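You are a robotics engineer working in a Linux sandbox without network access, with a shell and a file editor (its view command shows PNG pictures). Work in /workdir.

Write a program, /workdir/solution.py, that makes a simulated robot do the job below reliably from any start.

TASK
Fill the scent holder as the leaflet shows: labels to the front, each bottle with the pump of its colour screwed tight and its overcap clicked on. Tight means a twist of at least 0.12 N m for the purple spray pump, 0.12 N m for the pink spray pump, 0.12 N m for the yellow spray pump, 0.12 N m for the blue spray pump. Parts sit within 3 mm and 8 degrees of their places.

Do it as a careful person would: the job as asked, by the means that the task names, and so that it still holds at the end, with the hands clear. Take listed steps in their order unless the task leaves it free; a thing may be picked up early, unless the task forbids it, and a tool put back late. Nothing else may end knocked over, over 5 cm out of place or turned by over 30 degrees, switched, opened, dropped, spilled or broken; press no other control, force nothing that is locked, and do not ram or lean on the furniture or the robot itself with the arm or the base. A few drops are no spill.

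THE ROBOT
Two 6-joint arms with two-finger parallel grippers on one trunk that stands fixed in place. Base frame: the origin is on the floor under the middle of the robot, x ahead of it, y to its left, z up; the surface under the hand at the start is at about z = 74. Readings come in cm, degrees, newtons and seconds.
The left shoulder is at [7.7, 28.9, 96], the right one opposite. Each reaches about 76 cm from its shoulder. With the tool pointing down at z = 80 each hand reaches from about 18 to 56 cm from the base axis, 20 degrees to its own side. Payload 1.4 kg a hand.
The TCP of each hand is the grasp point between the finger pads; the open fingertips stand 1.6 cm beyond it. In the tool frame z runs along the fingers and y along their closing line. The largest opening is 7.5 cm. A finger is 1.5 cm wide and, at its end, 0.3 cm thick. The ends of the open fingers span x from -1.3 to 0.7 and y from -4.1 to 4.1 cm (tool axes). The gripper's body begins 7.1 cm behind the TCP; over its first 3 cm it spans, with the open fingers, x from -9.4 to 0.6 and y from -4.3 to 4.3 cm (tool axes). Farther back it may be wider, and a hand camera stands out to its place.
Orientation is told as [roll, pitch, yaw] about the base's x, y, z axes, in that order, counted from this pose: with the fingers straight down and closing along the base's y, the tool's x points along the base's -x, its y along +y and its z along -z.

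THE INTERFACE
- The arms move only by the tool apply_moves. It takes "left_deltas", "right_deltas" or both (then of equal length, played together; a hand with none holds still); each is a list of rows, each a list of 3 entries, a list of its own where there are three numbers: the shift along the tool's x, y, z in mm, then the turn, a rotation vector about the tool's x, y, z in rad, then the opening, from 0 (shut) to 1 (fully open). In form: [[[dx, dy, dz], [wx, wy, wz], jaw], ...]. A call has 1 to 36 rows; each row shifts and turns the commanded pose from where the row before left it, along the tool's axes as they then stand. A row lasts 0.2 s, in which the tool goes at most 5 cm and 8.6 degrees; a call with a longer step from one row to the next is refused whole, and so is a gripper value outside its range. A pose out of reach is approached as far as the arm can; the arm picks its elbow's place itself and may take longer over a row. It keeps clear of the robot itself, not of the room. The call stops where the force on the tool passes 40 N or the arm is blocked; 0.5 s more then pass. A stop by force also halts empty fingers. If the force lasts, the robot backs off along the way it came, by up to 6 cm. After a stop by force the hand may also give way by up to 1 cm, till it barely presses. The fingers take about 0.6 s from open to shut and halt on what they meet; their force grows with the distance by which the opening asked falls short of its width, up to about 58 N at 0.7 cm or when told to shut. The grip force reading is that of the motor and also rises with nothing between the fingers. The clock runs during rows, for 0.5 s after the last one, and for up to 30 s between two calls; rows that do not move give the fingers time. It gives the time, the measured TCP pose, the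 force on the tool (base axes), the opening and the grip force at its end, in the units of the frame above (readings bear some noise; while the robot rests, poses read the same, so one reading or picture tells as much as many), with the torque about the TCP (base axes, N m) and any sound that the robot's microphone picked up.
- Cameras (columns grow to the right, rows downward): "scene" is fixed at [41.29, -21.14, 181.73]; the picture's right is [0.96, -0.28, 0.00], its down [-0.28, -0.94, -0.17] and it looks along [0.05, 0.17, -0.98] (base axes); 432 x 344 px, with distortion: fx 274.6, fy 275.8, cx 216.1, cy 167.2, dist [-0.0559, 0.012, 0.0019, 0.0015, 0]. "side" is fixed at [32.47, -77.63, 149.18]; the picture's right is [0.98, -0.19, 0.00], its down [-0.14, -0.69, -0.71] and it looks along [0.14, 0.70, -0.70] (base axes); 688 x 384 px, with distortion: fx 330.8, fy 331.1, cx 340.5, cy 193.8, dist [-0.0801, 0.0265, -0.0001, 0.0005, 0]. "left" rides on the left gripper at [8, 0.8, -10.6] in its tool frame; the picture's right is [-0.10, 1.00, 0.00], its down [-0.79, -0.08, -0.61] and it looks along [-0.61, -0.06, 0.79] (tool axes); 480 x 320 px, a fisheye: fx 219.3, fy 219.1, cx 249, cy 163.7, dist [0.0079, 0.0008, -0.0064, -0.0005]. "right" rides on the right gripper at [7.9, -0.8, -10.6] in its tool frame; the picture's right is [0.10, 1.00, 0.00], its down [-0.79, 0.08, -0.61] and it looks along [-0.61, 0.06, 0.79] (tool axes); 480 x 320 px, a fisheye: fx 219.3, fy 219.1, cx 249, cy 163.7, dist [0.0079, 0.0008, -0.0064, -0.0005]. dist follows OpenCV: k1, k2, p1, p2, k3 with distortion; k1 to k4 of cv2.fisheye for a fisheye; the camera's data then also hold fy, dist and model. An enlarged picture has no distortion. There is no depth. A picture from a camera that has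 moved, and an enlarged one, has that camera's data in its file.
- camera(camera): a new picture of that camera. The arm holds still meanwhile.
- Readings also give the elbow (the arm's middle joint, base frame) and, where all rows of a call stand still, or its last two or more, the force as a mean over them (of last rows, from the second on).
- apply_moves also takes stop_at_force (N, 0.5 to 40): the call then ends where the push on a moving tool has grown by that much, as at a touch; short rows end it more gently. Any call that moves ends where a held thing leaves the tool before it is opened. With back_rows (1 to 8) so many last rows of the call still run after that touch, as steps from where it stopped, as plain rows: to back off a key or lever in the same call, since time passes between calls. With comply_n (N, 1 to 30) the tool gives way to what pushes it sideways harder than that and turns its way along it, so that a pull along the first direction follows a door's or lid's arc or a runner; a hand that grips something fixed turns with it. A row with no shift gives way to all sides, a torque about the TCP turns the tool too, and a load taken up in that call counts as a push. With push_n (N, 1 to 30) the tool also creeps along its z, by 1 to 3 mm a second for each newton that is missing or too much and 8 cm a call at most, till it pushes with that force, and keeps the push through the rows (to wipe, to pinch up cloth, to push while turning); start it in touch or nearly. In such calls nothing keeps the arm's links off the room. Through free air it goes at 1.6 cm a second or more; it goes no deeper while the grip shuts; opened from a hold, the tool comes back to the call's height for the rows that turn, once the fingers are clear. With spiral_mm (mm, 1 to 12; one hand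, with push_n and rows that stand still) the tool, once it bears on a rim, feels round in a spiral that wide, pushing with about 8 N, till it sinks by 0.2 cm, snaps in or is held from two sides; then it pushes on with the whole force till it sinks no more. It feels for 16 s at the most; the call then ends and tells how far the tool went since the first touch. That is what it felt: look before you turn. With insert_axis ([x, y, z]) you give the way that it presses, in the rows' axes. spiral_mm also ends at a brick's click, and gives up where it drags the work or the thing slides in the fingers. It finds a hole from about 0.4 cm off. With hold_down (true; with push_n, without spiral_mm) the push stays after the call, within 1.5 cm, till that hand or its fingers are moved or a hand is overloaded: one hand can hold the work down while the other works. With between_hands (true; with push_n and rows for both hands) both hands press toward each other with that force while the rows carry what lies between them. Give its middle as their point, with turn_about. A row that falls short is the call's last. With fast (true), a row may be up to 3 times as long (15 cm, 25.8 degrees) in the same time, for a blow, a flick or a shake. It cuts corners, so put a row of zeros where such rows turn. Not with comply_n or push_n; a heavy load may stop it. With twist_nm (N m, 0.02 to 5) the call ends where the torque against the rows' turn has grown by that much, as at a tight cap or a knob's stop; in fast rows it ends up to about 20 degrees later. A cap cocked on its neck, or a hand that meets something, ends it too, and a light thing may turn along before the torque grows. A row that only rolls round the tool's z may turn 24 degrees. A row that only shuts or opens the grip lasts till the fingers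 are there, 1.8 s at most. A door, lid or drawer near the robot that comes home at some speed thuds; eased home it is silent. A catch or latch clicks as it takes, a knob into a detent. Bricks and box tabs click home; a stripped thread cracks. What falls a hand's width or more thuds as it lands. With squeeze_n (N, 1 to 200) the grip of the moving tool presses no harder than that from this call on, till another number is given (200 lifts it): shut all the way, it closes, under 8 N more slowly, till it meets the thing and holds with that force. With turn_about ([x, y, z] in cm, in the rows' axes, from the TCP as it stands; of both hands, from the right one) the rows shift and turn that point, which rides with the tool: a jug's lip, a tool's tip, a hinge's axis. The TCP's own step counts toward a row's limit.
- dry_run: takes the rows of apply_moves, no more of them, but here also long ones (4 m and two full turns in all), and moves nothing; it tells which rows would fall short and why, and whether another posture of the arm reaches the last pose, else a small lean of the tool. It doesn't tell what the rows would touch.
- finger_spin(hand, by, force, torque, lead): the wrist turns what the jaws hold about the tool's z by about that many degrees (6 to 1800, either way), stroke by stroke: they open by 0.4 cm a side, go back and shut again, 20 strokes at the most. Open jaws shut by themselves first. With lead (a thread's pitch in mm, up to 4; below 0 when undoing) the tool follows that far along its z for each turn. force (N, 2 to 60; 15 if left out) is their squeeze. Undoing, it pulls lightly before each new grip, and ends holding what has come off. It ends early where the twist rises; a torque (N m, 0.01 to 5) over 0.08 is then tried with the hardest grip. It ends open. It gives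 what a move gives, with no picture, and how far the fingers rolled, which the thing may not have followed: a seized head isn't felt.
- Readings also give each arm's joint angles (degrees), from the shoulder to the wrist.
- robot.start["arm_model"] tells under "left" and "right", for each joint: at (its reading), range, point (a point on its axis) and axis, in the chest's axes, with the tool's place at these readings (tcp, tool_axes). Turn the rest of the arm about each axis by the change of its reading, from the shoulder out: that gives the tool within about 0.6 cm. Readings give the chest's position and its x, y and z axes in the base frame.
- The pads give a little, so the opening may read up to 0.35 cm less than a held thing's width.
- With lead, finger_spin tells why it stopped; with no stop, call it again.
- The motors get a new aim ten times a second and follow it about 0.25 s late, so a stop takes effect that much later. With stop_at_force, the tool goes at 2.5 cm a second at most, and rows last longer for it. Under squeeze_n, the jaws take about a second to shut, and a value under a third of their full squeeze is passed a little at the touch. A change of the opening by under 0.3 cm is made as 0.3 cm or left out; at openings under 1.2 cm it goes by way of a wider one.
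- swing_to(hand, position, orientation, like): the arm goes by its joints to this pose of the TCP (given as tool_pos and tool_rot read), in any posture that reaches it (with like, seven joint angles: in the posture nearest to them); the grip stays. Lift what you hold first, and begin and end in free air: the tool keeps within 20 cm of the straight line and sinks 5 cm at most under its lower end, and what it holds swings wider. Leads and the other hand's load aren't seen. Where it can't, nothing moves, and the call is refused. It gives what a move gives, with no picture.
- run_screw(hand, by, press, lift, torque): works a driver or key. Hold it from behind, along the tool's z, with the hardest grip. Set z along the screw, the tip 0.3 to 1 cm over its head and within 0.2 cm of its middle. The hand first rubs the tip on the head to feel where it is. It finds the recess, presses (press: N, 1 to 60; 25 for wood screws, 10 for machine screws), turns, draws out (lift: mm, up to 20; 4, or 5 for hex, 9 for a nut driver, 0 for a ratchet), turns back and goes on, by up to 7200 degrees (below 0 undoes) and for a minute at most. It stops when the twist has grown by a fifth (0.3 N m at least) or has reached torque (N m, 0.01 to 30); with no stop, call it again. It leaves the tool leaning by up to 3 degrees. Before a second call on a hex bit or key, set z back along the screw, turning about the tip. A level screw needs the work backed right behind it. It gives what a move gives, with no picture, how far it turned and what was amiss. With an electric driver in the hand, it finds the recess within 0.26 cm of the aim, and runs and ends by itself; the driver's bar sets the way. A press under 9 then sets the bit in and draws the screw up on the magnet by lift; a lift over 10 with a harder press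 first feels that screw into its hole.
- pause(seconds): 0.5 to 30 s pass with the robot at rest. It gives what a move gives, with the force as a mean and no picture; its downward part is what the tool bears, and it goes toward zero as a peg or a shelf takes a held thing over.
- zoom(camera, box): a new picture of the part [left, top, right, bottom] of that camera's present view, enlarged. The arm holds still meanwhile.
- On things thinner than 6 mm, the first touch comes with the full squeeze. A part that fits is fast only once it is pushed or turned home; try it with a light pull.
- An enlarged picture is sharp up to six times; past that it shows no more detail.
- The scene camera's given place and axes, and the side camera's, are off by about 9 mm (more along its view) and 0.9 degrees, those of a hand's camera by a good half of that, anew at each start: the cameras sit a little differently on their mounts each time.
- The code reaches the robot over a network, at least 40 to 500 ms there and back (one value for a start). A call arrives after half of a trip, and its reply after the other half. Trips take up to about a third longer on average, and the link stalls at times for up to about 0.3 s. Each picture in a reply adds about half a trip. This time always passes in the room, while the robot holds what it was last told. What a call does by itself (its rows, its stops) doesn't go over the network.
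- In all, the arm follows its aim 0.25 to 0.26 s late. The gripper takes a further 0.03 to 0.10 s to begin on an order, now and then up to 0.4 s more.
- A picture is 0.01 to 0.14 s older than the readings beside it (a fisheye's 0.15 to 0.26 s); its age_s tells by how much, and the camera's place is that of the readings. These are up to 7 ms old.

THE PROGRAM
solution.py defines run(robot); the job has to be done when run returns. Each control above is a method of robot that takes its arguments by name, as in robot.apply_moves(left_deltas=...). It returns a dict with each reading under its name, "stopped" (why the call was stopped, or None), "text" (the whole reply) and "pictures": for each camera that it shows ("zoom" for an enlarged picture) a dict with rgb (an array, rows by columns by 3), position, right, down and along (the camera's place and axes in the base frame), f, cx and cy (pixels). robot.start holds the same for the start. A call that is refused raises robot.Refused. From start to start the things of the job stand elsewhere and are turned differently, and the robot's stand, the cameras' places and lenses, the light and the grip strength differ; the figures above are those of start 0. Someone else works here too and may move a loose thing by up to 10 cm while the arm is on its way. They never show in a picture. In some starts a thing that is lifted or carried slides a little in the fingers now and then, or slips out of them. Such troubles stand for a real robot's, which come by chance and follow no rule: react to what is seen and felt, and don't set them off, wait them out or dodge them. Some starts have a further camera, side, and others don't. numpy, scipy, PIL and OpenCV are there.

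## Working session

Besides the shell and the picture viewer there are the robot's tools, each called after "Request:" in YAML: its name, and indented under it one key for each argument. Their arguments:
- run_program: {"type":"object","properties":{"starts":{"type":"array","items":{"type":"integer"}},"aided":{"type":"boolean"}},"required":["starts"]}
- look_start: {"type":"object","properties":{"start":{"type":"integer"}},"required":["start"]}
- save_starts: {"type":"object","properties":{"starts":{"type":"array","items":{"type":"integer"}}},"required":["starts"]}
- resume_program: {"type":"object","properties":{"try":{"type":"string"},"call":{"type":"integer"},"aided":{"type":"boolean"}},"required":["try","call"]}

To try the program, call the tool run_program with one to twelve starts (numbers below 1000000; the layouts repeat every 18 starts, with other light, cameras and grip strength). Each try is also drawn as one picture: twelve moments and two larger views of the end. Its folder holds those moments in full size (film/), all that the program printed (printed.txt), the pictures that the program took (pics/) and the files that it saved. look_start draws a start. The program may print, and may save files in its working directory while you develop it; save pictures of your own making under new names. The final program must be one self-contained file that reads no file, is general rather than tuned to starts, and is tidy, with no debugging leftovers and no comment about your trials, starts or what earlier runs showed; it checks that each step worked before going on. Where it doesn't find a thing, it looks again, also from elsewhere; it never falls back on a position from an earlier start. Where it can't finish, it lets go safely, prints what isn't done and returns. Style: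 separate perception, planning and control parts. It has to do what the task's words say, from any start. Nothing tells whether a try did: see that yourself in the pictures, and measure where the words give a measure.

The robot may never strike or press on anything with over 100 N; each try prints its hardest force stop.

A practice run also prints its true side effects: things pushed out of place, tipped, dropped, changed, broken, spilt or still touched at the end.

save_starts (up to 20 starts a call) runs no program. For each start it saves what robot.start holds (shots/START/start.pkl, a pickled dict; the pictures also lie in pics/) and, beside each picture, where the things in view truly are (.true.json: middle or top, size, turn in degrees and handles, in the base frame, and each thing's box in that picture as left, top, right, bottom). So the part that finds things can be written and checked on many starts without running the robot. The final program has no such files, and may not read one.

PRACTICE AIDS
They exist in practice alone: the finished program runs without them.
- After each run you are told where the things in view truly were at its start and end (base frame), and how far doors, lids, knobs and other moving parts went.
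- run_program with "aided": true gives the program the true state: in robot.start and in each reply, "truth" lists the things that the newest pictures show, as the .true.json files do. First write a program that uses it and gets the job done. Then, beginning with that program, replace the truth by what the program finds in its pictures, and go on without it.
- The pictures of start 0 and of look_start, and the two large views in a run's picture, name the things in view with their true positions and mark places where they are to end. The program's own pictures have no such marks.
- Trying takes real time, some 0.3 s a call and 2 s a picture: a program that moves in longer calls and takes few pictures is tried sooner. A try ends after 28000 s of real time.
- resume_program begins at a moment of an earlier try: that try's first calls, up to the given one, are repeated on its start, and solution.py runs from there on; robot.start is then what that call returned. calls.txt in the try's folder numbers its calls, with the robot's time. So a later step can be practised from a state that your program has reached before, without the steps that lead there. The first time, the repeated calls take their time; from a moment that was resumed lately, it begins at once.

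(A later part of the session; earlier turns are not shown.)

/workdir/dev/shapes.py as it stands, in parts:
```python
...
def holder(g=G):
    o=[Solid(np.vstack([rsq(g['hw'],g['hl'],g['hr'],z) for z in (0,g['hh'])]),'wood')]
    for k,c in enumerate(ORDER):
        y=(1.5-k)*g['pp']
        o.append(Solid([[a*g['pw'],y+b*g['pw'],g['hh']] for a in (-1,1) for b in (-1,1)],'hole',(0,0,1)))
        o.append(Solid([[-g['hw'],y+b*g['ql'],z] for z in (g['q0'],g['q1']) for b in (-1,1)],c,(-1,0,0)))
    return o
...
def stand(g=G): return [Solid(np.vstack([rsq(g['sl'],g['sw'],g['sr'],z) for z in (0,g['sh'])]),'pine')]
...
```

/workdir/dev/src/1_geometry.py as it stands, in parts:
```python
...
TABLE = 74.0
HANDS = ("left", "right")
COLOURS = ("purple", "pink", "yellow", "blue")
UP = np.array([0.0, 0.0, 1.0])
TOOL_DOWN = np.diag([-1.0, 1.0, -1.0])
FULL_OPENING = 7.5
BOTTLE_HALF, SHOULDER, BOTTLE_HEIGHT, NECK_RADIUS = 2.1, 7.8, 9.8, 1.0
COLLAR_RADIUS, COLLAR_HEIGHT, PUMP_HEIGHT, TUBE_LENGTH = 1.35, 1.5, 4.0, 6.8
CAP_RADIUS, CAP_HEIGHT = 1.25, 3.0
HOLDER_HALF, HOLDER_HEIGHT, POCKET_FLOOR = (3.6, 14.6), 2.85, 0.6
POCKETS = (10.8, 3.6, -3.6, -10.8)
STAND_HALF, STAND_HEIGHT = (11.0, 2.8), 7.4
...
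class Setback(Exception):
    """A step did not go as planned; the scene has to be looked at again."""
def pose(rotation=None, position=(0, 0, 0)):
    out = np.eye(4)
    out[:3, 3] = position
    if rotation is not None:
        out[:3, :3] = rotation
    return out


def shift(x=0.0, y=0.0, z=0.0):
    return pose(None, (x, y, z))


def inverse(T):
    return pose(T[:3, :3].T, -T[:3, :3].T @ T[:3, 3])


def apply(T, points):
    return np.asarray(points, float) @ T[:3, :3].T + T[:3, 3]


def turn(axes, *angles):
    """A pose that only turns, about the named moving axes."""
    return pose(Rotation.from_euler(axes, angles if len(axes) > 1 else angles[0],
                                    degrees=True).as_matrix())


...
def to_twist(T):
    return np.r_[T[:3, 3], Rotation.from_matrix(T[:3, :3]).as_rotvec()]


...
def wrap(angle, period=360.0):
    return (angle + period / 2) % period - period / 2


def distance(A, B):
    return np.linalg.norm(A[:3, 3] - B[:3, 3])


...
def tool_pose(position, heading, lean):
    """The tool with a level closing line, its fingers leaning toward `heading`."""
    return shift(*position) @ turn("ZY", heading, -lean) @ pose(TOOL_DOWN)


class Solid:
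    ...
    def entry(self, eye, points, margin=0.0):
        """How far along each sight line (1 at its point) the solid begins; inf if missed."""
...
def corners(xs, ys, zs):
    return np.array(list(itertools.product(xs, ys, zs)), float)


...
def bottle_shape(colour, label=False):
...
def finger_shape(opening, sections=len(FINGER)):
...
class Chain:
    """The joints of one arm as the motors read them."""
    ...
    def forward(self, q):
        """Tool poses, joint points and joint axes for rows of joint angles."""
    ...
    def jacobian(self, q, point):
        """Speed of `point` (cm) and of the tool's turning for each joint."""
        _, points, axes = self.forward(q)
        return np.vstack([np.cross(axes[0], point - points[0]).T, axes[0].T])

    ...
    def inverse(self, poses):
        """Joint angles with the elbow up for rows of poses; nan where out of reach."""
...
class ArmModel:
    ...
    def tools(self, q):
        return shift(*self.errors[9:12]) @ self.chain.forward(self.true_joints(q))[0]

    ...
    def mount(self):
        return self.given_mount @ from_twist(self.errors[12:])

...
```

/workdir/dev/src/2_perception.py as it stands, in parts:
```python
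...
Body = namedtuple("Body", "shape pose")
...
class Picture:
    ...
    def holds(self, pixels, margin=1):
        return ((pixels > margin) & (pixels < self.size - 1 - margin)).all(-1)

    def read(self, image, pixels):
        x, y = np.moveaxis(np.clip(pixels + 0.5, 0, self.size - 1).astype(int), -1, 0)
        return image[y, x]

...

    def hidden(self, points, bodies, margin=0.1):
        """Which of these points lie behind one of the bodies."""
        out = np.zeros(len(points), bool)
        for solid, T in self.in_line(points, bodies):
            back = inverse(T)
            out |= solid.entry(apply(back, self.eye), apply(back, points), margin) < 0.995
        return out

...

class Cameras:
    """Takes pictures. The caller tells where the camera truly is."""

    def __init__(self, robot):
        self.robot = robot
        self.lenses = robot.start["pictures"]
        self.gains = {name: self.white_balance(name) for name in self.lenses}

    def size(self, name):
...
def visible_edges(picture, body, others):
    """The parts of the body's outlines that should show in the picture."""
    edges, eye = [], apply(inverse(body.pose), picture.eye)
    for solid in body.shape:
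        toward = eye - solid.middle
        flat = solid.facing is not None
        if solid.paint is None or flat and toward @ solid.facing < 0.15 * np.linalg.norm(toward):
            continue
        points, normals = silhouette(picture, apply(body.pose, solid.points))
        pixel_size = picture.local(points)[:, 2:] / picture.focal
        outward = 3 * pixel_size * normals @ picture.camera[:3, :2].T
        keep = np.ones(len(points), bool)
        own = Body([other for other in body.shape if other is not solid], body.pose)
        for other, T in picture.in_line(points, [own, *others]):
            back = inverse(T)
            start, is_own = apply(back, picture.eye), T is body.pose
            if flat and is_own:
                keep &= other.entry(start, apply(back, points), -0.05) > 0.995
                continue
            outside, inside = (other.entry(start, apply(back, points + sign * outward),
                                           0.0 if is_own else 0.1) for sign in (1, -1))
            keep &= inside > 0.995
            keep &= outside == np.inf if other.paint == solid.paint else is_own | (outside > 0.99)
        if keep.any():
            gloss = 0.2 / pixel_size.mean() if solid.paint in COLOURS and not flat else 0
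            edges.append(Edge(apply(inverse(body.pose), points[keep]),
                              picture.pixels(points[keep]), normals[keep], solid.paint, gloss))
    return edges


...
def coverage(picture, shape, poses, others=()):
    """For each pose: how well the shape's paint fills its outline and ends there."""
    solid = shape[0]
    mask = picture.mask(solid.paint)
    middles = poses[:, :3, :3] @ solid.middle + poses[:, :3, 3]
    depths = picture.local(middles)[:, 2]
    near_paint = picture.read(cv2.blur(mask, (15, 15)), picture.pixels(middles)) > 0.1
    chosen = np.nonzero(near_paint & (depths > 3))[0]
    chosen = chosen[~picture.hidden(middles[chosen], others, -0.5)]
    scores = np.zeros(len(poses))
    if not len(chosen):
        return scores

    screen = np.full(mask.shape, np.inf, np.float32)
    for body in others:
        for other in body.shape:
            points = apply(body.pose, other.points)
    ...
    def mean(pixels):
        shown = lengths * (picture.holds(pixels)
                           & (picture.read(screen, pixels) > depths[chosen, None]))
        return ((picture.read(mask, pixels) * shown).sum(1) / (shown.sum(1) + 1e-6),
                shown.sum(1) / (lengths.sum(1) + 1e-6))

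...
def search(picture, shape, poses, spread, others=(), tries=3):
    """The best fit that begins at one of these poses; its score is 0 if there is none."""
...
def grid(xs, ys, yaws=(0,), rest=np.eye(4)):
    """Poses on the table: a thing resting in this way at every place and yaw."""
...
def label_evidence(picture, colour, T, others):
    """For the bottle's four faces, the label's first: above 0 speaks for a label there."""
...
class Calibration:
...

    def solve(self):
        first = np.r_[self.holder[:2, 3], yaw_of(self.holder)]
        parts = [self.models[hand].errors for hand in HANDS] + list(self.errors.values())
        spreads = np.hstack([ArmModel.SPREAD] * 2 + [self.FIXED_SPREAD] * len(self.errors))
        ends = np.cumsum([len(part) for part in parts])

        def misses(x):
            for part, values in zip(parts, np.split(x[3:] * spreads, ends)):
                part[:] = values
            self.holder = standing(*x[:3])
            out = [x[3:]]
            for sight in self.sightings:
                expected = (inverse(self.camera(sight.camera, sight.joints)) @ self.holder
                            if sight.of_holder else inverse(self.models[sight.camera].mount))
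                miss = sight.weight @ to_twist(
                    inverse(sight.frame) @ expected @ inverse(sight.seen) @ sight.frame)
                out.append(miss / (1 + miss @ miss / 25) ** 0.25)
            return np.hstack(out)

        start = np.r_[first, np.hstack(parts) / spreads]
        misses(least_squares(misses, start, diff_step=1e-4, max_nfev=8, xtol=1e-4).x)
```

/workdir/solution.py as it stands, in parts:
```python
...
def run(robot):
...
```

View /workdir/dev/m.png

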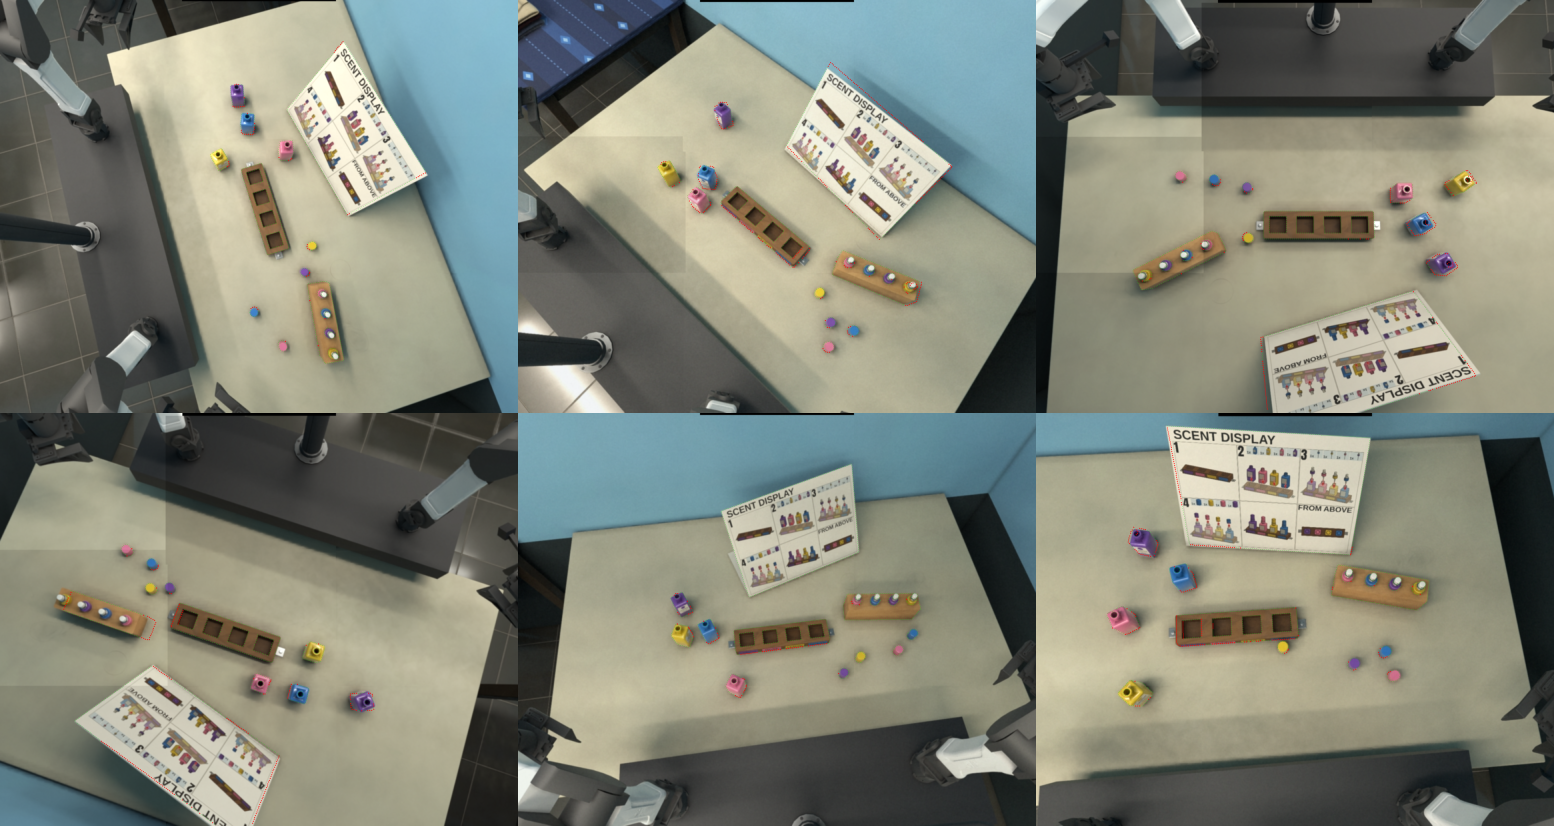

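```bash
cd /workdir/dev; python3 - <<'E'
s=open('src/2_perception.py').read()
old=s[s.index("            out = [x[3:]]"):s.index("                miss = sight.weight")]
new='''            out = [x[3:]]
            for sight, camera in zip(self.sightings, self.sighting_cameras()):
                expected = (inverse(camera) @ self.holder if sight.of_holder
                            else inverse(self.models[sight.camera].mount))
'''
s=s.replace(old,new)
s=s.replace('''    def solve(self):''','''    def sighting_cameras(self):
        cameras = {name: itertools.repeat(self.camera(name)) for name in self.given}
        for hand, model in self.models.items():
            joints = [sight.joints for sight in self.sightings if sight.camera == hand]
            cameras[hand] = iter(model.tools(joints) @ model.mount if joints else ())
        return [next(cameras[sight.camera]) for sight in self.sightings]

    def solve(self):''')
s=s.replace("diff_step=1e-4, ","")
s+='''

class Thing:
    """A thing on the table. Its pose is None as long as it is not found."""

    def __init__(self, kind, colour=None):
        self.kind, self.colour = kind, colour
        self.pose = None
        self.done = False
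        self.label_odds = np.zeros(4)

    def __str__(self):
        return f"{self.colour} {self.kind}" if self.colour else self.kind

    @property
    def shape(self):
        if self.kind == "bottle":
            return bottle_shape(self.colour, self.label_known)
        if self.colour:
            return {"pump": pump_shape, "cap": cap_shape}[self.kind](self.colour)
        return {"holder": holder_shape, "leaflet": leaflet_shape, "stand": stand_shape}[self.kind]()

    @property
    def middle(self):
        return apply(self.pose, self.shape[0].middle)

    @property
    def label_known(self):
        return bool(self.label_odds[0] - self.label_odds[1:].max() > 3)

    def note_label(self, picture, others):
        """Weighs what the picture shows, and turns the pose to the likeliest label face."""
        odds = self.label_odds + label_evidence(picture, self.colour, self.pose, others)
        best = int(odds.argmax())
        self.label_odds = np.roll(np.clip(odds, -8, 8), -best)
        self.pose = self.pose @ turn("Z", 90 * best)


class Scene:
    """All things of the job, and where each belongs."""

    ON_TABLE = (2, 2, 0.1, 0.3, 0.3, 15)
    FOUND = 0.33

    def __init__(self):
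        self.holder, self.leaflet, self.stand = Thing("holder"), Thing("leaflet"), Thing("stand")
        self.bottles, self.pumps, self.caps = (
            {colour: Thing(kind, colour) for colour in COLOURS} for kind in ("bottle", "pump", "cap"))
        self.things = [self.holder, self.leaflet, self.stand, *self.bottles.values(),
                       *self.pumps.values(), *self.caps.values()]
        self.order = None

    def bodies(self, *but):
        return [Body(thing.shape, thing.pose) for thing in self.things
                if thing.pose is not None and thing not in but]

    def goal(self, thing):
        """Where the thing ends, as far as the things under it tell."""
        if thing.kind == "bottle":
            pocket = shift(0, POCKETS[self.order.index(thing.colour)], POCKET_FLOOR)
            return self.holder.pose @ pocket @ turn("Z", -90)
        if thing.kind == "pump":
            return self.bottles[thing.colour].pose @ shift(z=PUMP_SEAT)
        return self.pumps[thing.colour].pose @ shift(z=COLLAR_HEIGHT)

    def possible_poses(self, thing):
        """Every pose in which the thing may be found."""
        if thing is self.holder:
            return grid(np.arange(34, 64.0), np.arange(-22, 22.0), np.arange(-16, 17, 4))
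        if thing is self.leaflet:
            return grid(np.arange(52, 86, 1.5), np.arange(-36, 36, 2), np.arange(-40, 41, 5))
        if thing is self.stand:
            return grid(np.arange(28, 78.0), np.arange(-62, 30.0), np.arange(0, 180, 8))
        if thing.kind == "pump":
            if self.stand.pose is None:
                return np.zeros((0, 4, 4))
            return self.stand.pose @ grid(np.arange(-10.4, 10.5, 0.4), (-0.4, 0, 0.4),
                                          rest=shift(z=STAND_HEIGHT - TABLE))
        if thing.kind == "bottle":
            return grid(np.arange(24, 82, 0.7), np.arange(-62, 62, 0.7), np.arange(0, 90, 18))
        return grid(np.arange(24, 82, 0.5), np.arange(-62, 62, 0.5))

    def survey(self, picture, hands=()):
        """Searches the picture for all things that are not found yet."""
        for thing in self.things:
            if thing.pose is None:
                found = search(picture, thing.shape, self.possible_poses(thing), self.ON_TABLE,
                               [*self.bodies(), *hands])
                if found.score > self.FOUND:
                    thing.pose = found.pose

    def missing(self):
        return [thing for thing in self.things if thing.pose is None]
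'''
open('src/2_perception.py','w').write(s)
s=open('src/1_geometry.py').read()
s=s.replace("CAP_RADIUS, CAP_HEIGHT = 1.25, 3.0","PUMP_SEAT = 8.5\nCAP_RADIUS, CAP_HEIGHT = 1.25, 3.0")
open('src/1_geometry.py','w').write(s)
E
cat > src/3_planning.py <<'E'


# ======================================================================================
# Planning
# ======================================================================================

# How each kind is held: its width, the height of the grip on it, the opening on the way
# in, the squeeze (N), and how far the hand rises to be clear.
Hold = namedtuple("Hold", "width height opening squeeze rise")
HOLDS = {"bottle": Hold(2 * BOTTLE_HALF, 5.6, 6.2, 25, 7.0),
         "pump": Hold(2 * COLLAR_RADIUS, 1.2, 4.3, 20, 8.3),
         "cap": Hold(2 * CAP_RADIUS, 1.9, 4.3, 12, 4.5)}
PAD = 0.9
LEANS = np.arange(0, 66, 5)
PARKED = {hand: tool_pose((19, 50 * side, 97), 58 * side, 0) for hand, side in zip(HANDS, (1, -1))}

Transfer = namedtuple("Transfer", "hand grasp goal final")


@lru_cache(64)
def hand_spheres(opening):
    """Rows of x, y, z and radius that cover the hand, with a margin, in the tool frame."""
    finger = [(0.6, 0.2, 1.6, 0.12), (-0.57, 0.2, 1.6, 0.12), (0.6, 0.4, 0.5, 0.3),
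              (-1.4, 0.4, 0.5, 0.3), (0.6, 0.6, -0.6, 0.35), (-2.3, 0.6, -0.6, 0.35),
              (0.2, 0.9, -2.2, 0.8), (-1.8, 0.9, -2.2, 0.8), (-3.5, 0.9, -2.2, 0.8)]
    finger += [(x, 1.1, -4.2, 1.3) for x in (-0.3, -2.6, -4.9)]
    finger += [(x, 1.2, -6.4, 1.7) for x in (-0.6, -4.0, -7.4)]
    spheres = [(x, side * (opening / 2 + y), z, r) for x, y, z, r in finger for side in (1, -1)]
    spheres += [(x, y, -9.0, 2.6) for x in (-0.9, -4.4, -7.9) for y in (-3.2, 0, 3.2)]
    spheres += [(-4.4, 0, z, 5.5) for z in (-13, -17, -21, -25)]
    spheres += [(3.0, 0, -12.5, 1.8), (5.6, 0, -12.0, 1.8), (8.6, 0, -11.4, 3.0)]
    return np.array(spheres)


def load_spheres(kind, in_hand):
    """Spheres that cover a held thing, in the tool frame."""
    rows = {"bottle": [(x, y, z, 0.9) for x, y, z in corners((-1.4, 1.4), (-1.4, 1.4), (0.8, 4, 7))]
            + [(0, 0, 9, 1.2)],
            "pump": [(0, 0, z, 0.4) for z in (-6.5, -4.5, -2.5)] + [(0, 0, 1, 1.4), (0, 0, 3, 1)],
            "cap": [(0, 0, 1, 1.4), (0, 0, 2, 1.4)]}[kind]
    rows = np.array(rows, float)
    return np.c_[apply(in_hand, rows[:, :3]), rows[:, 3]]


def gaps(poses, spheres, bodies, horizon=4.0):
    """The room that each sphere has at each tool pose, up to the horizon."""
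    points = spheres[:, :3] @ poses[:, :3, :3].transpose(0, 2, 1) + poses[:, None, :3, 3]
    radii = np.tile(spheres[:, 3], len(poses))
    points = points.reshape(-1, 3)
    room = np.minimum(points[:, 2] - TABLE - radii, horizon)
    for body in bodies:
        for solid in body.shape:
            if solid.facing is None:
                offsets = points - apply(body.pose, solid.middle)
                near = np.einsum("ij,ij->i", offsets, offsets) < (solid.radius + radii + horizon) ** 2
                gap = solid.gap(apply(inverse(body.pose), points[near])) - radii[near]
                room[near] = np.minimum(room[near], gap)
    return room.reshape(len(poses), -1)


def line(start, end, step=2.0):
    """Poses along the straight way, without the first."""
    spin = Rotation.from_matrix(end[:3, :3] @ start[:3, :3].T).as_rotvec()
    count = int(np.ceil(max(distance(start, end), 25 * np.linalg.norm(spin), 1e-6) / step))
    return np.array([pose(Rotation.from_rotvec(t * spin).as_matrix() @ start[:3, :3],
                          (1 - t) * start[:3, 3] + t * end[:3, 3])
                     for t in np.arange(1, count + 1) / count])


def grasp_pose(kind, heading, lean):
    """The tool's pose in the frame of the thing that it holds."""
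    return tool_pose((0, 0, HOLDS[kind].height), heading, lean) @ shift(z=-PAD)


@lru_cache(None)
def grasp_table(kind):
    """Grasps by [sort, variant]; those of one sort hold the thing in the same way."""
    if kind == "bottle":
        return np.array([[grasp_pose(kind, heading, lean)]
                         for lean in LEANS for heading in range(0, 360, 90)])
    return np.array([[grasp_pose(kind, heading, lean) for heading in range(0, 360, 10)]
                     for lean in LEANS])


class Planner:
    """Chooses hands, grasps, viewpoints and ways that the arms reach and that hit nothing."""

    def __init__(self, scene, models):
        self.scene, self.models = scene, models

    def bearing(self, hand, point):
        x, y = (point - self.models[hand].chain.points[0])[:2]
        return np.degrees(np.arctan2(y, x))

    def strain(self, hand, poses, least=5.0):
        """A cost that grows toward the joints' limits; inf where they are too near."""
        low, high = self.models[hand].chain.limits
        q = self.models[hand].joints(poses)
        room = np.degrees(np.nan_to_num(np.minimum(q - low, high - q), nan=-1.0))
        room[:, 2] = (room[:, 2] - 8) * 0.6
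        cost = (np.clip(1 - room / 25, 0, 1) ** 2).sum(1)
        return np.where(room.min(1) > least, cost, np.inf)

    def hand_cost(self, hand, poses, kind, bodies):
        """The cost of having the open hand at these poses, and of rising from them."""
        hold = HOLDS[kind]
        cost = self.strain(hand, poses)
        some = np.isfinite(cost)
        cost[some] += self.strain(hand, shift(z=hold.rise) @ poses[some]) if some.any() else 0
        for rise in (0, hold.rise / 2):
            some = np.isfinite(cost)
            if some.any():
                room = gaps(shift(z=rise) @ poses[some], hand_spheres(hold.opening), bodies, 1.0)
                crowding = 0.25 * ((1 - room) ** 2).sum(1)
                cost[some] += np.where(room.min(1) > 0, crowding, np.inf)
        return cost + 0.7 * (1 + poses[:, 2, 2])

    def grasp_costs(self, thing, placements):
        """Costs by [placement, hand, sort, variant]."""
        table = grasp_table(thing.kind)
        poses = np.array(placements)[:, None, None] @ table
        bodies = self.scene.bodies(thing)
        return np.stack([self.hand_cost(hand, poses.reshape(-1, 4, 4), thing.kind, bodies)
                         .reshape(poses.shape[:3]) for hand in HANDS], 1)

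    def free_spots(self, thing):
        """Upright poses on the table, with room around, where the thing may be set down."""
        spots = grid((32, 37, 42), np.arange(-24, 25, 6))
        room = gaps(spots, np.array([[0, 0, 0, 0.0]]) + [0, 0, 8, 0], [], 8)[:, 0]
        for height in (1.5, 6):
            room = np.minimum(room, self.side_room(spots[:, :3, 3] + height * UP, thing))
        spots = spots[room > 6]
        yaws = range(0, 360, 15) if thing.kind == "bottle" else (0,)
        return [spot @ turn("Z", yaw) for spot in spots for yaw in yaws]

    def side_room(self, points, thing):
        return np.min([body.shape[0].gap(apply(inverse(body.pose), points))
                       for body in self.scene.bodies(thing)], 0)

    def transfer(self, thing, goal, direct=True):
        """The next move of the thing: to its goal, or else to a spot from which that works."""
        now, end = self.grasp_costs(thing, [thing.pose, goal])
        total = now.min(-1) + end.min(-1)
        target, final = goal, True
        if not direct or total.min() > 5:
            spots = self.free_spots(thing) if thing.kind != "pump" else []
            if spots:
                between = self.grasp_costs(thing, spots).min(-1)
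                second = (between + end.min(-1)).min((1, 2))
                ways = now.min(-1) + between + second[:, None, None] + 2
                best = ways.min((1, 2)).argmin()
                if not direct or ways.min() < total.min():
                    total, target, final = ways[best], spots[best], False
        if not np.isfinite(total.min()):
            raise Setback(f"no hand can bring the {thing} to its place")
        hand, sort = np.unravel_index(total.argmin(), total.shape)
        grasp = grasp_table(thing.kind)[sort, now[hand, sort].argmin()]
        return Transfer(HANDS[hand], grasp, target, final)

    def best_yaw(self, hand, thing, goal, in_hand):
        """The goal of a round thing, turned about its axis so that the hand is at ease."""
        goals = np.array([goal @ turn("Z", yaw) for yaw in range(0, 360, 5)])
        cost = self.hand_cost(hand, goals @ inverse(in_hand), thing.kind, self.scene.bodies(thing))
        if not np.isfinite(cost.min()):
            raise Setback(f"the {hand} hand cannot place the {thing} as it holds it")
        return goals[cost.argmin()]

    def viewpoint(self, hand, target, aside=0, lean=25, range_=24, but=()):
        """A tool pose, near the one asked for, from which the camera sees the target well."""
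        bearing = self.bearing(hand, target)
        eye = self.models[hand].mount[:3, 3]
        options = corners(aside + np.arange(-60, 61, 15), np.arange(-30, 56, 10),
                          range_ + np.array([-3, 0, 4, 8, 14]))
        poses = np.array([tool_pose(target, bearing + a, b) @ shift(*-eye - d * np.array([-0.38, 0, 0.92]))
                          for a, b, d in options])
        cost = (self.strain(hand, poses, 8)
                + (abs(options - [aside, lean, range_]) / [45, 35, 14]).sum(1))
        bodies = self.scene.bodies()
        cost[gaps(poses, hand_spheres(FULL_OPENING), bodies).min(1) < 3] = np.inf
        if not np.isfinite(cost.min()):
            raise Setback(f"the {hand} hand has no place to look from")
        around = target + corners((-1, 1), (-1, 1), (-1, 1))
        for k in cost.argsort()[:25]:
            cost[k] += 3 * hidden(apply(poses[k], eye), around, self.scene.bodies(*but)).mean() - 10
        return poses[cost.argmin()]

    def arc(self, hand, start, end, lift, bow, extra_turn):
        """A way round the shoulder that rises by `lift` and draws in by `bow` on its middle."""
        pivot = self.models[hand].chain.points[0] * [1, 1, 0]
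        ends = np.array([start[:3, 3], end[:3, 3]]) - pivot
        polar = np.c_[np.hypot(*ends.T[:2]), np.arctan2(ends[:, 1], ends[:, 0]), ends[:, 2]]
        change = Rotation.from_matrix(end[:3, :3] @ start[:3, :3].T)
        yaw = wrap(2 * np.arctan2(*change.as_quat()[2:]), 2 * np.pi)
        tip = (Rotation.from_rotvec(-yaw * UP) * change).as_rotvec()
        yaw -= np.sign(yaw) * 2 * np.pi * extra_turn
        length = distance(start, end) + 2 * np.hypot(lift, bow) + 20 * np.hypot(yaw, np.linalg.norm(tip))
        s = np.linspace(0, np.pi, int(length / 2.5) + 3)[1:, None]
        t, bump = (1 - np.cos(s)) / 2, np.sin(s)
        radius, angle, z = (polar[0] + t * (polar[1] - polar[0]) + bump * [-bow, 0, lift]).T
        poses = np.tile(np.eye(4), (len(t), 1, 1))
        poses[:, :3, 3] = pivot + np.c_[radius * np.cos(angle), radius * np.sin(angle), z]
        poses[:, :3, :3] = (Rotation.from_rotvec(t * yaw * UP)
                            * Rotation.from_rotvec(t * tip)).as_matrix() @ start[:3, :3]
        return poses

    def route(self, hand, start, end, spheres, but=()):
        """A way through free air, as low and as straight as keeps well clear of all things."""
        bodies = self.scene.bodies(*but)
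        at_ends = gaps(np.array([start, end]), spheres, bodies)
        shapes = sorted(itertools.product((0, 2, 4, 7, 11, 16), (0, 4, 9, 15), (0, 1)),
                        key=lambda shape: shape[0] + 0.7 * shape[1] + 30 * shape[2])
        best, best_lack = None, 2.2
        for shape in shapes:
            path = self.arc(hand, start, end, *shape)
            if np.isfinite(self.strain(hand, path, 0.5)).all():
                away = [np.linalg.norm(path[:, :3, 3] - T[:3, 3], axis=1)[:, None] for T in (start, end)]
                wanted = np.minimum(3.0, np.minimum(*(room - 0.2 + 0.2 * far
                                                      for room, far in zip(at_ends, away))))
                room = gaps(path, spheres, bodies)
                lack = (wanted - room).max() + 5 * (room < np.minimum(wanted, 0.6) - 0.2).any()
                if lack < 0.1:
                    return path
                if lack < best_lack:
                    best, best_lack = path, lack
        if best is None:
            raise Setback(f"the {hand} hand finds no free way")
        return best
E
python3 - <<'E'
s=open('src/2_perception.py').read()
a=s.index("    def hidden(self");b=s.index("class Cameras")
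s=s[:a].rstrip()+'''


def in_line(eye, points, bodies):
    """The solids, with their poses, that lie near a sight line to these points."""
    lines = (points - eye) / np.linalg.norm(points - eye, axis=1, keepdims=True)
    for body in bodies:
        for solid in body.shape:
            toward = apply(body.pose, solid.middle) - eye
            aside = toward @ toward - (lines @ toward).max(initial=0) ** 2
            if solid.facing is None and aside < (solid.radius + 0.6) ** 2:
                yield solid, body.pose


def hidden(eye, points, bodies, margin=0.1):
    """Which of these points lie behind one of the bodies."""
    out = np.zeros(len(points), bool)
    for solid, T in in_line(eye, points, bodies):
        back = inverse(T)
        out |= solid.entry(apply(back, eye), apply(back, points), margin) < 0.995
    return out


'''+s[b:]
s=s.replace("picture.in_line(points,","in_line(picture.eye, points,").replace("picture.hidden(","hidden(picture.eye, ")
open('src/2_perception.py','w').write(s)
s=open('src/3_planning.py').read()
s=s.replace('''        room = gaps(spots, np.array([[0, 0, 0, 0.0]]) + [0, 0, 8, 0], [], 8)[:, 0]
        for height in (1.5, 6):
            room = np.minimum(room, self.side_room(spots[:, :3, 3] + height * UP, thing))
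        spots = spots[room > 6]
''','''        room = [body.shape[0].gap(apply(inverse(body.pose), spots[:, :3, 3] + 1.5 * UP))
                for body in self.scene.bodies(thing)]
        spots = spots[np.min(room, 0) > 6]
''')
a=s.index("    def side_room");b=s.index("    def transfer")
s=s[:a]+s[b:]
open('src/3_planning.py','w').write(s)
E
cat > src/4_control.py <<'E'


# ======================================================================================
# Control
# ======================================================================================

class Arm:
    """Moves one arm. Each joint is aimed past its goal by as much as friction holds it back."""

    FRICTION = np.radians([0.37, 1.35, 1.2, 0.9, 0.9, 1.0])
    STILL = np.radians(0.06)

    def __init__(self, robot, hand, model):
        self.robot, self.hand, self.model, self.chain = robot, hand, model, model.chain
        self.note(robot.start)
        self.aim, self.aim_known = self.q.copy(), False
        self.bias, self.band = np.zeros(6), self.FRICTION.copy()
        self.sense = np.zeros(6)
        self.jaw = FULL_OPENING

    def note(self, reading):
        """Takes over a reply; the tool's place refines the coarser joint readings."""
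        self.reading = reading
        q = np.radians(np.array(reading[self.hand + "_joint angles"])[Chain.MOVING])
        place = self.chain.forward(q)[0][0, :3, 3]
        slopes = self.chain.jacobian(q, place)[:3]
        miss = np.array(reading[self.hand + "_tool_pos"]) - place
        self.q = q + slopes.T @ np.linalg.solve(slopes @ slopes.T + 400 * np.eye(3), miss)
        self.width = reading[self.hand + "_gripper_width"]
        self.force = np.array(reading[self.hand + "_wrist_force"])

    @property
    def tool(self):
        return self.model.tool(self.q)

    @property
    def camera(self):
        return self.tool @ self.model.mount

    @property
    def fingers(self):
        return Body(finger_shape(round(self.width, 1)), self.tool)

    def swing(self, q):
        """Goes to these joint angles by an absolute command, so the aim is known again."""
        T = self.chain.forward(q)[0][0]
        angles = Rotation.from_matrix(T[:3, :3] @ TOOL_DOWN).as_euler("xyz", degrees=True)
        self.note(self.robot.swing_to(hand=self.hand, position=T[:3, 3].tolist(),
                                      orientation=angles.tolist(),
                                      like=np.insert(np.degrees(q), 2, 0).tolist()))
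        self.aim, self.aim_known = q.copy(), True
        self.bias[:], self.sense[:] = 0, 0

    def send(self, aims, **options):
        """Plays joint aims as rows of tool steps. Returns why the arm stopped, if it did."""
        low, high = self.chain.limits
        aims = np.clip(aims, low + 0.01, high - 0.01)
        poses = self.chain.forward(np.vstack([self.aim, aims]))[0]
        rows, last = [], poses[0]
        for target in poses[1:]:
            step = to_twist(inverse(last) @ target)
            parts = int(max(np.linalg.norm(step[:3]) / 4.8, np.linalg.norm(step[3:]) / 0.145)) + 1
            spin = Rotation.from_rotvec(-np.outer(np.arange(parts), step[3:] / parts))
            rows += [[move.tolist(), (step[3:] / parts).tolist(), self.jaw / FULL_OPENING]
                     for move in spin.apply(10 * step[:3] / parts)]
            last = target
        for first in range(0, len(rows), 36):
            self.note(self.robot.apply_moves(**{self.hand + "_deltas": rows[first:first + 36]},
                                             **options))
            if self.reading["stopped"]:
                self.aim, self.aim_known = self.q + self.bias, False
                return self.reading["stopped"]
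        self.aim = aims[-1]
        return None

    def follow_joints(self, goals, rest=2, **options):
        aims, q, slack = [], self.q, self.aim - self.q
        for goal in goals:
            moving = abs(goal - q) > self.STILL
            sense = np.sign(goal - q)
            edge = self.bias + sense * self.band
            slack = np.where(moving, edge, slack)
            self.sense = np.where(moving, sense, self.sense)
            q = np.where(moving, goal, q)
            aims.append(q + slack)
        return self.send(aims + aims[-1:] * rest, **options)

    def follow(self, poses, rest=2, **options):
        goals = self.model.joints(poses)
        if np.isnan(goals).any():
            raise Setback(f"a pose is out of the {self.hand} arm's reach")
        stopped = self.follow_joints(goals, rest, **options)
        if stopped:
            raise Setback(f"the {self.hand} arm was stopped: {stopped}")

    def learn(self, before, old_sense):
        """Joints that have just moved freely show where their friction lets go."""
        moved = (self.q - before) * self.sense > self.STILL
        excess = (self.aim - self.q - self.bias) * self.sense - self.band
        excess = np.where(moved | (excess > 0), excess, 0)
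        widen = np.clip(self.band + excess / 2 * (old_sense == -self.sense),
                        0.5 * self.FRICTION, 1.7 * self.FRICTION) - self.band
        self.band += widen
        self.bias += (excess - widen) * self.sense

    def move(self, goal, step=2.0, rest=2):
        """Goes straight to a pose through free air."""
        before = self.q
        self.follow(line(self.tool, goal, step), rest)
        self.learn(before, self.sense)

    def miss(self, goal, point):
        """What the tool lacks to the goal: the shift of a point in its frame, and the turn."""
        tool = self.tool
        return np.r_[apply(goal, point) - apply(tool, point),
                     Rotation.from_matrix(goal[:3, :3] @ tool[:3, :3].T).as_rotvec()]

    def settle(self, goal, point=(0, 0, PAD), within=0.1, tries=8, height=1.0):
        """Corrects until the point is within reach of its goal. Returns what is left."""
        scale = np.array([1, 1, height, 7, 7, 7])
        for attempt in range(tries + 1):
            miss = scale * self.miss(goal, point)
            left = max(np.linalg.norm(miss[:3]), np.linalg.norm(miss[3:]))
            if left < within or attempt == tries:
                return left
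            slopes = scale[:, None] * self.chain.jacobian(self.q, apply(self.tool, point))
            used = np.ones(6, bool)
            for _ in range(3):
                step = np.linalg.solve((slopes * used).T @ (slopes * used) + 2 * np.eye(6),
                                       (slopes * used).T @ miss)
                used &= abs(step) > np.where(np.sign(step) == self.sense, 1.1, 2.0) * self.STILL
            before, old_sense = self.q, self.sense
            if self.follow_joints([self.q + step * used]):
                raise Setback(f"the {self.hand} arm was stopped: {self.reading['stopped']}")
            self.learn(before, old_sense)

    def set_jaw(self, opening, squeeze=None):
        self.jaw = opening
        options = {} if squeeze is None else {"squeeze_n": squeeze}
        self.send([self.aim] * (2 if squeeze is None else 4), **options)
E
cat > build.py <<'E'
import glob,sys,subprocess
src=''.join(open(f).read() for f in sorted(glob.glob('/workdir/dev/src/[1-9]_*.py')))
for extra in sys.argv[1:]: src+='\n\n'+open('/workdir/dev/'+extra).read()
open('/workdir/solution.py','w').write(src)
subprocess.run('cd /workdir && python3 -c "import solution" && wc -l solution.py',shell=True)
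E
```

```text
(no output)
```

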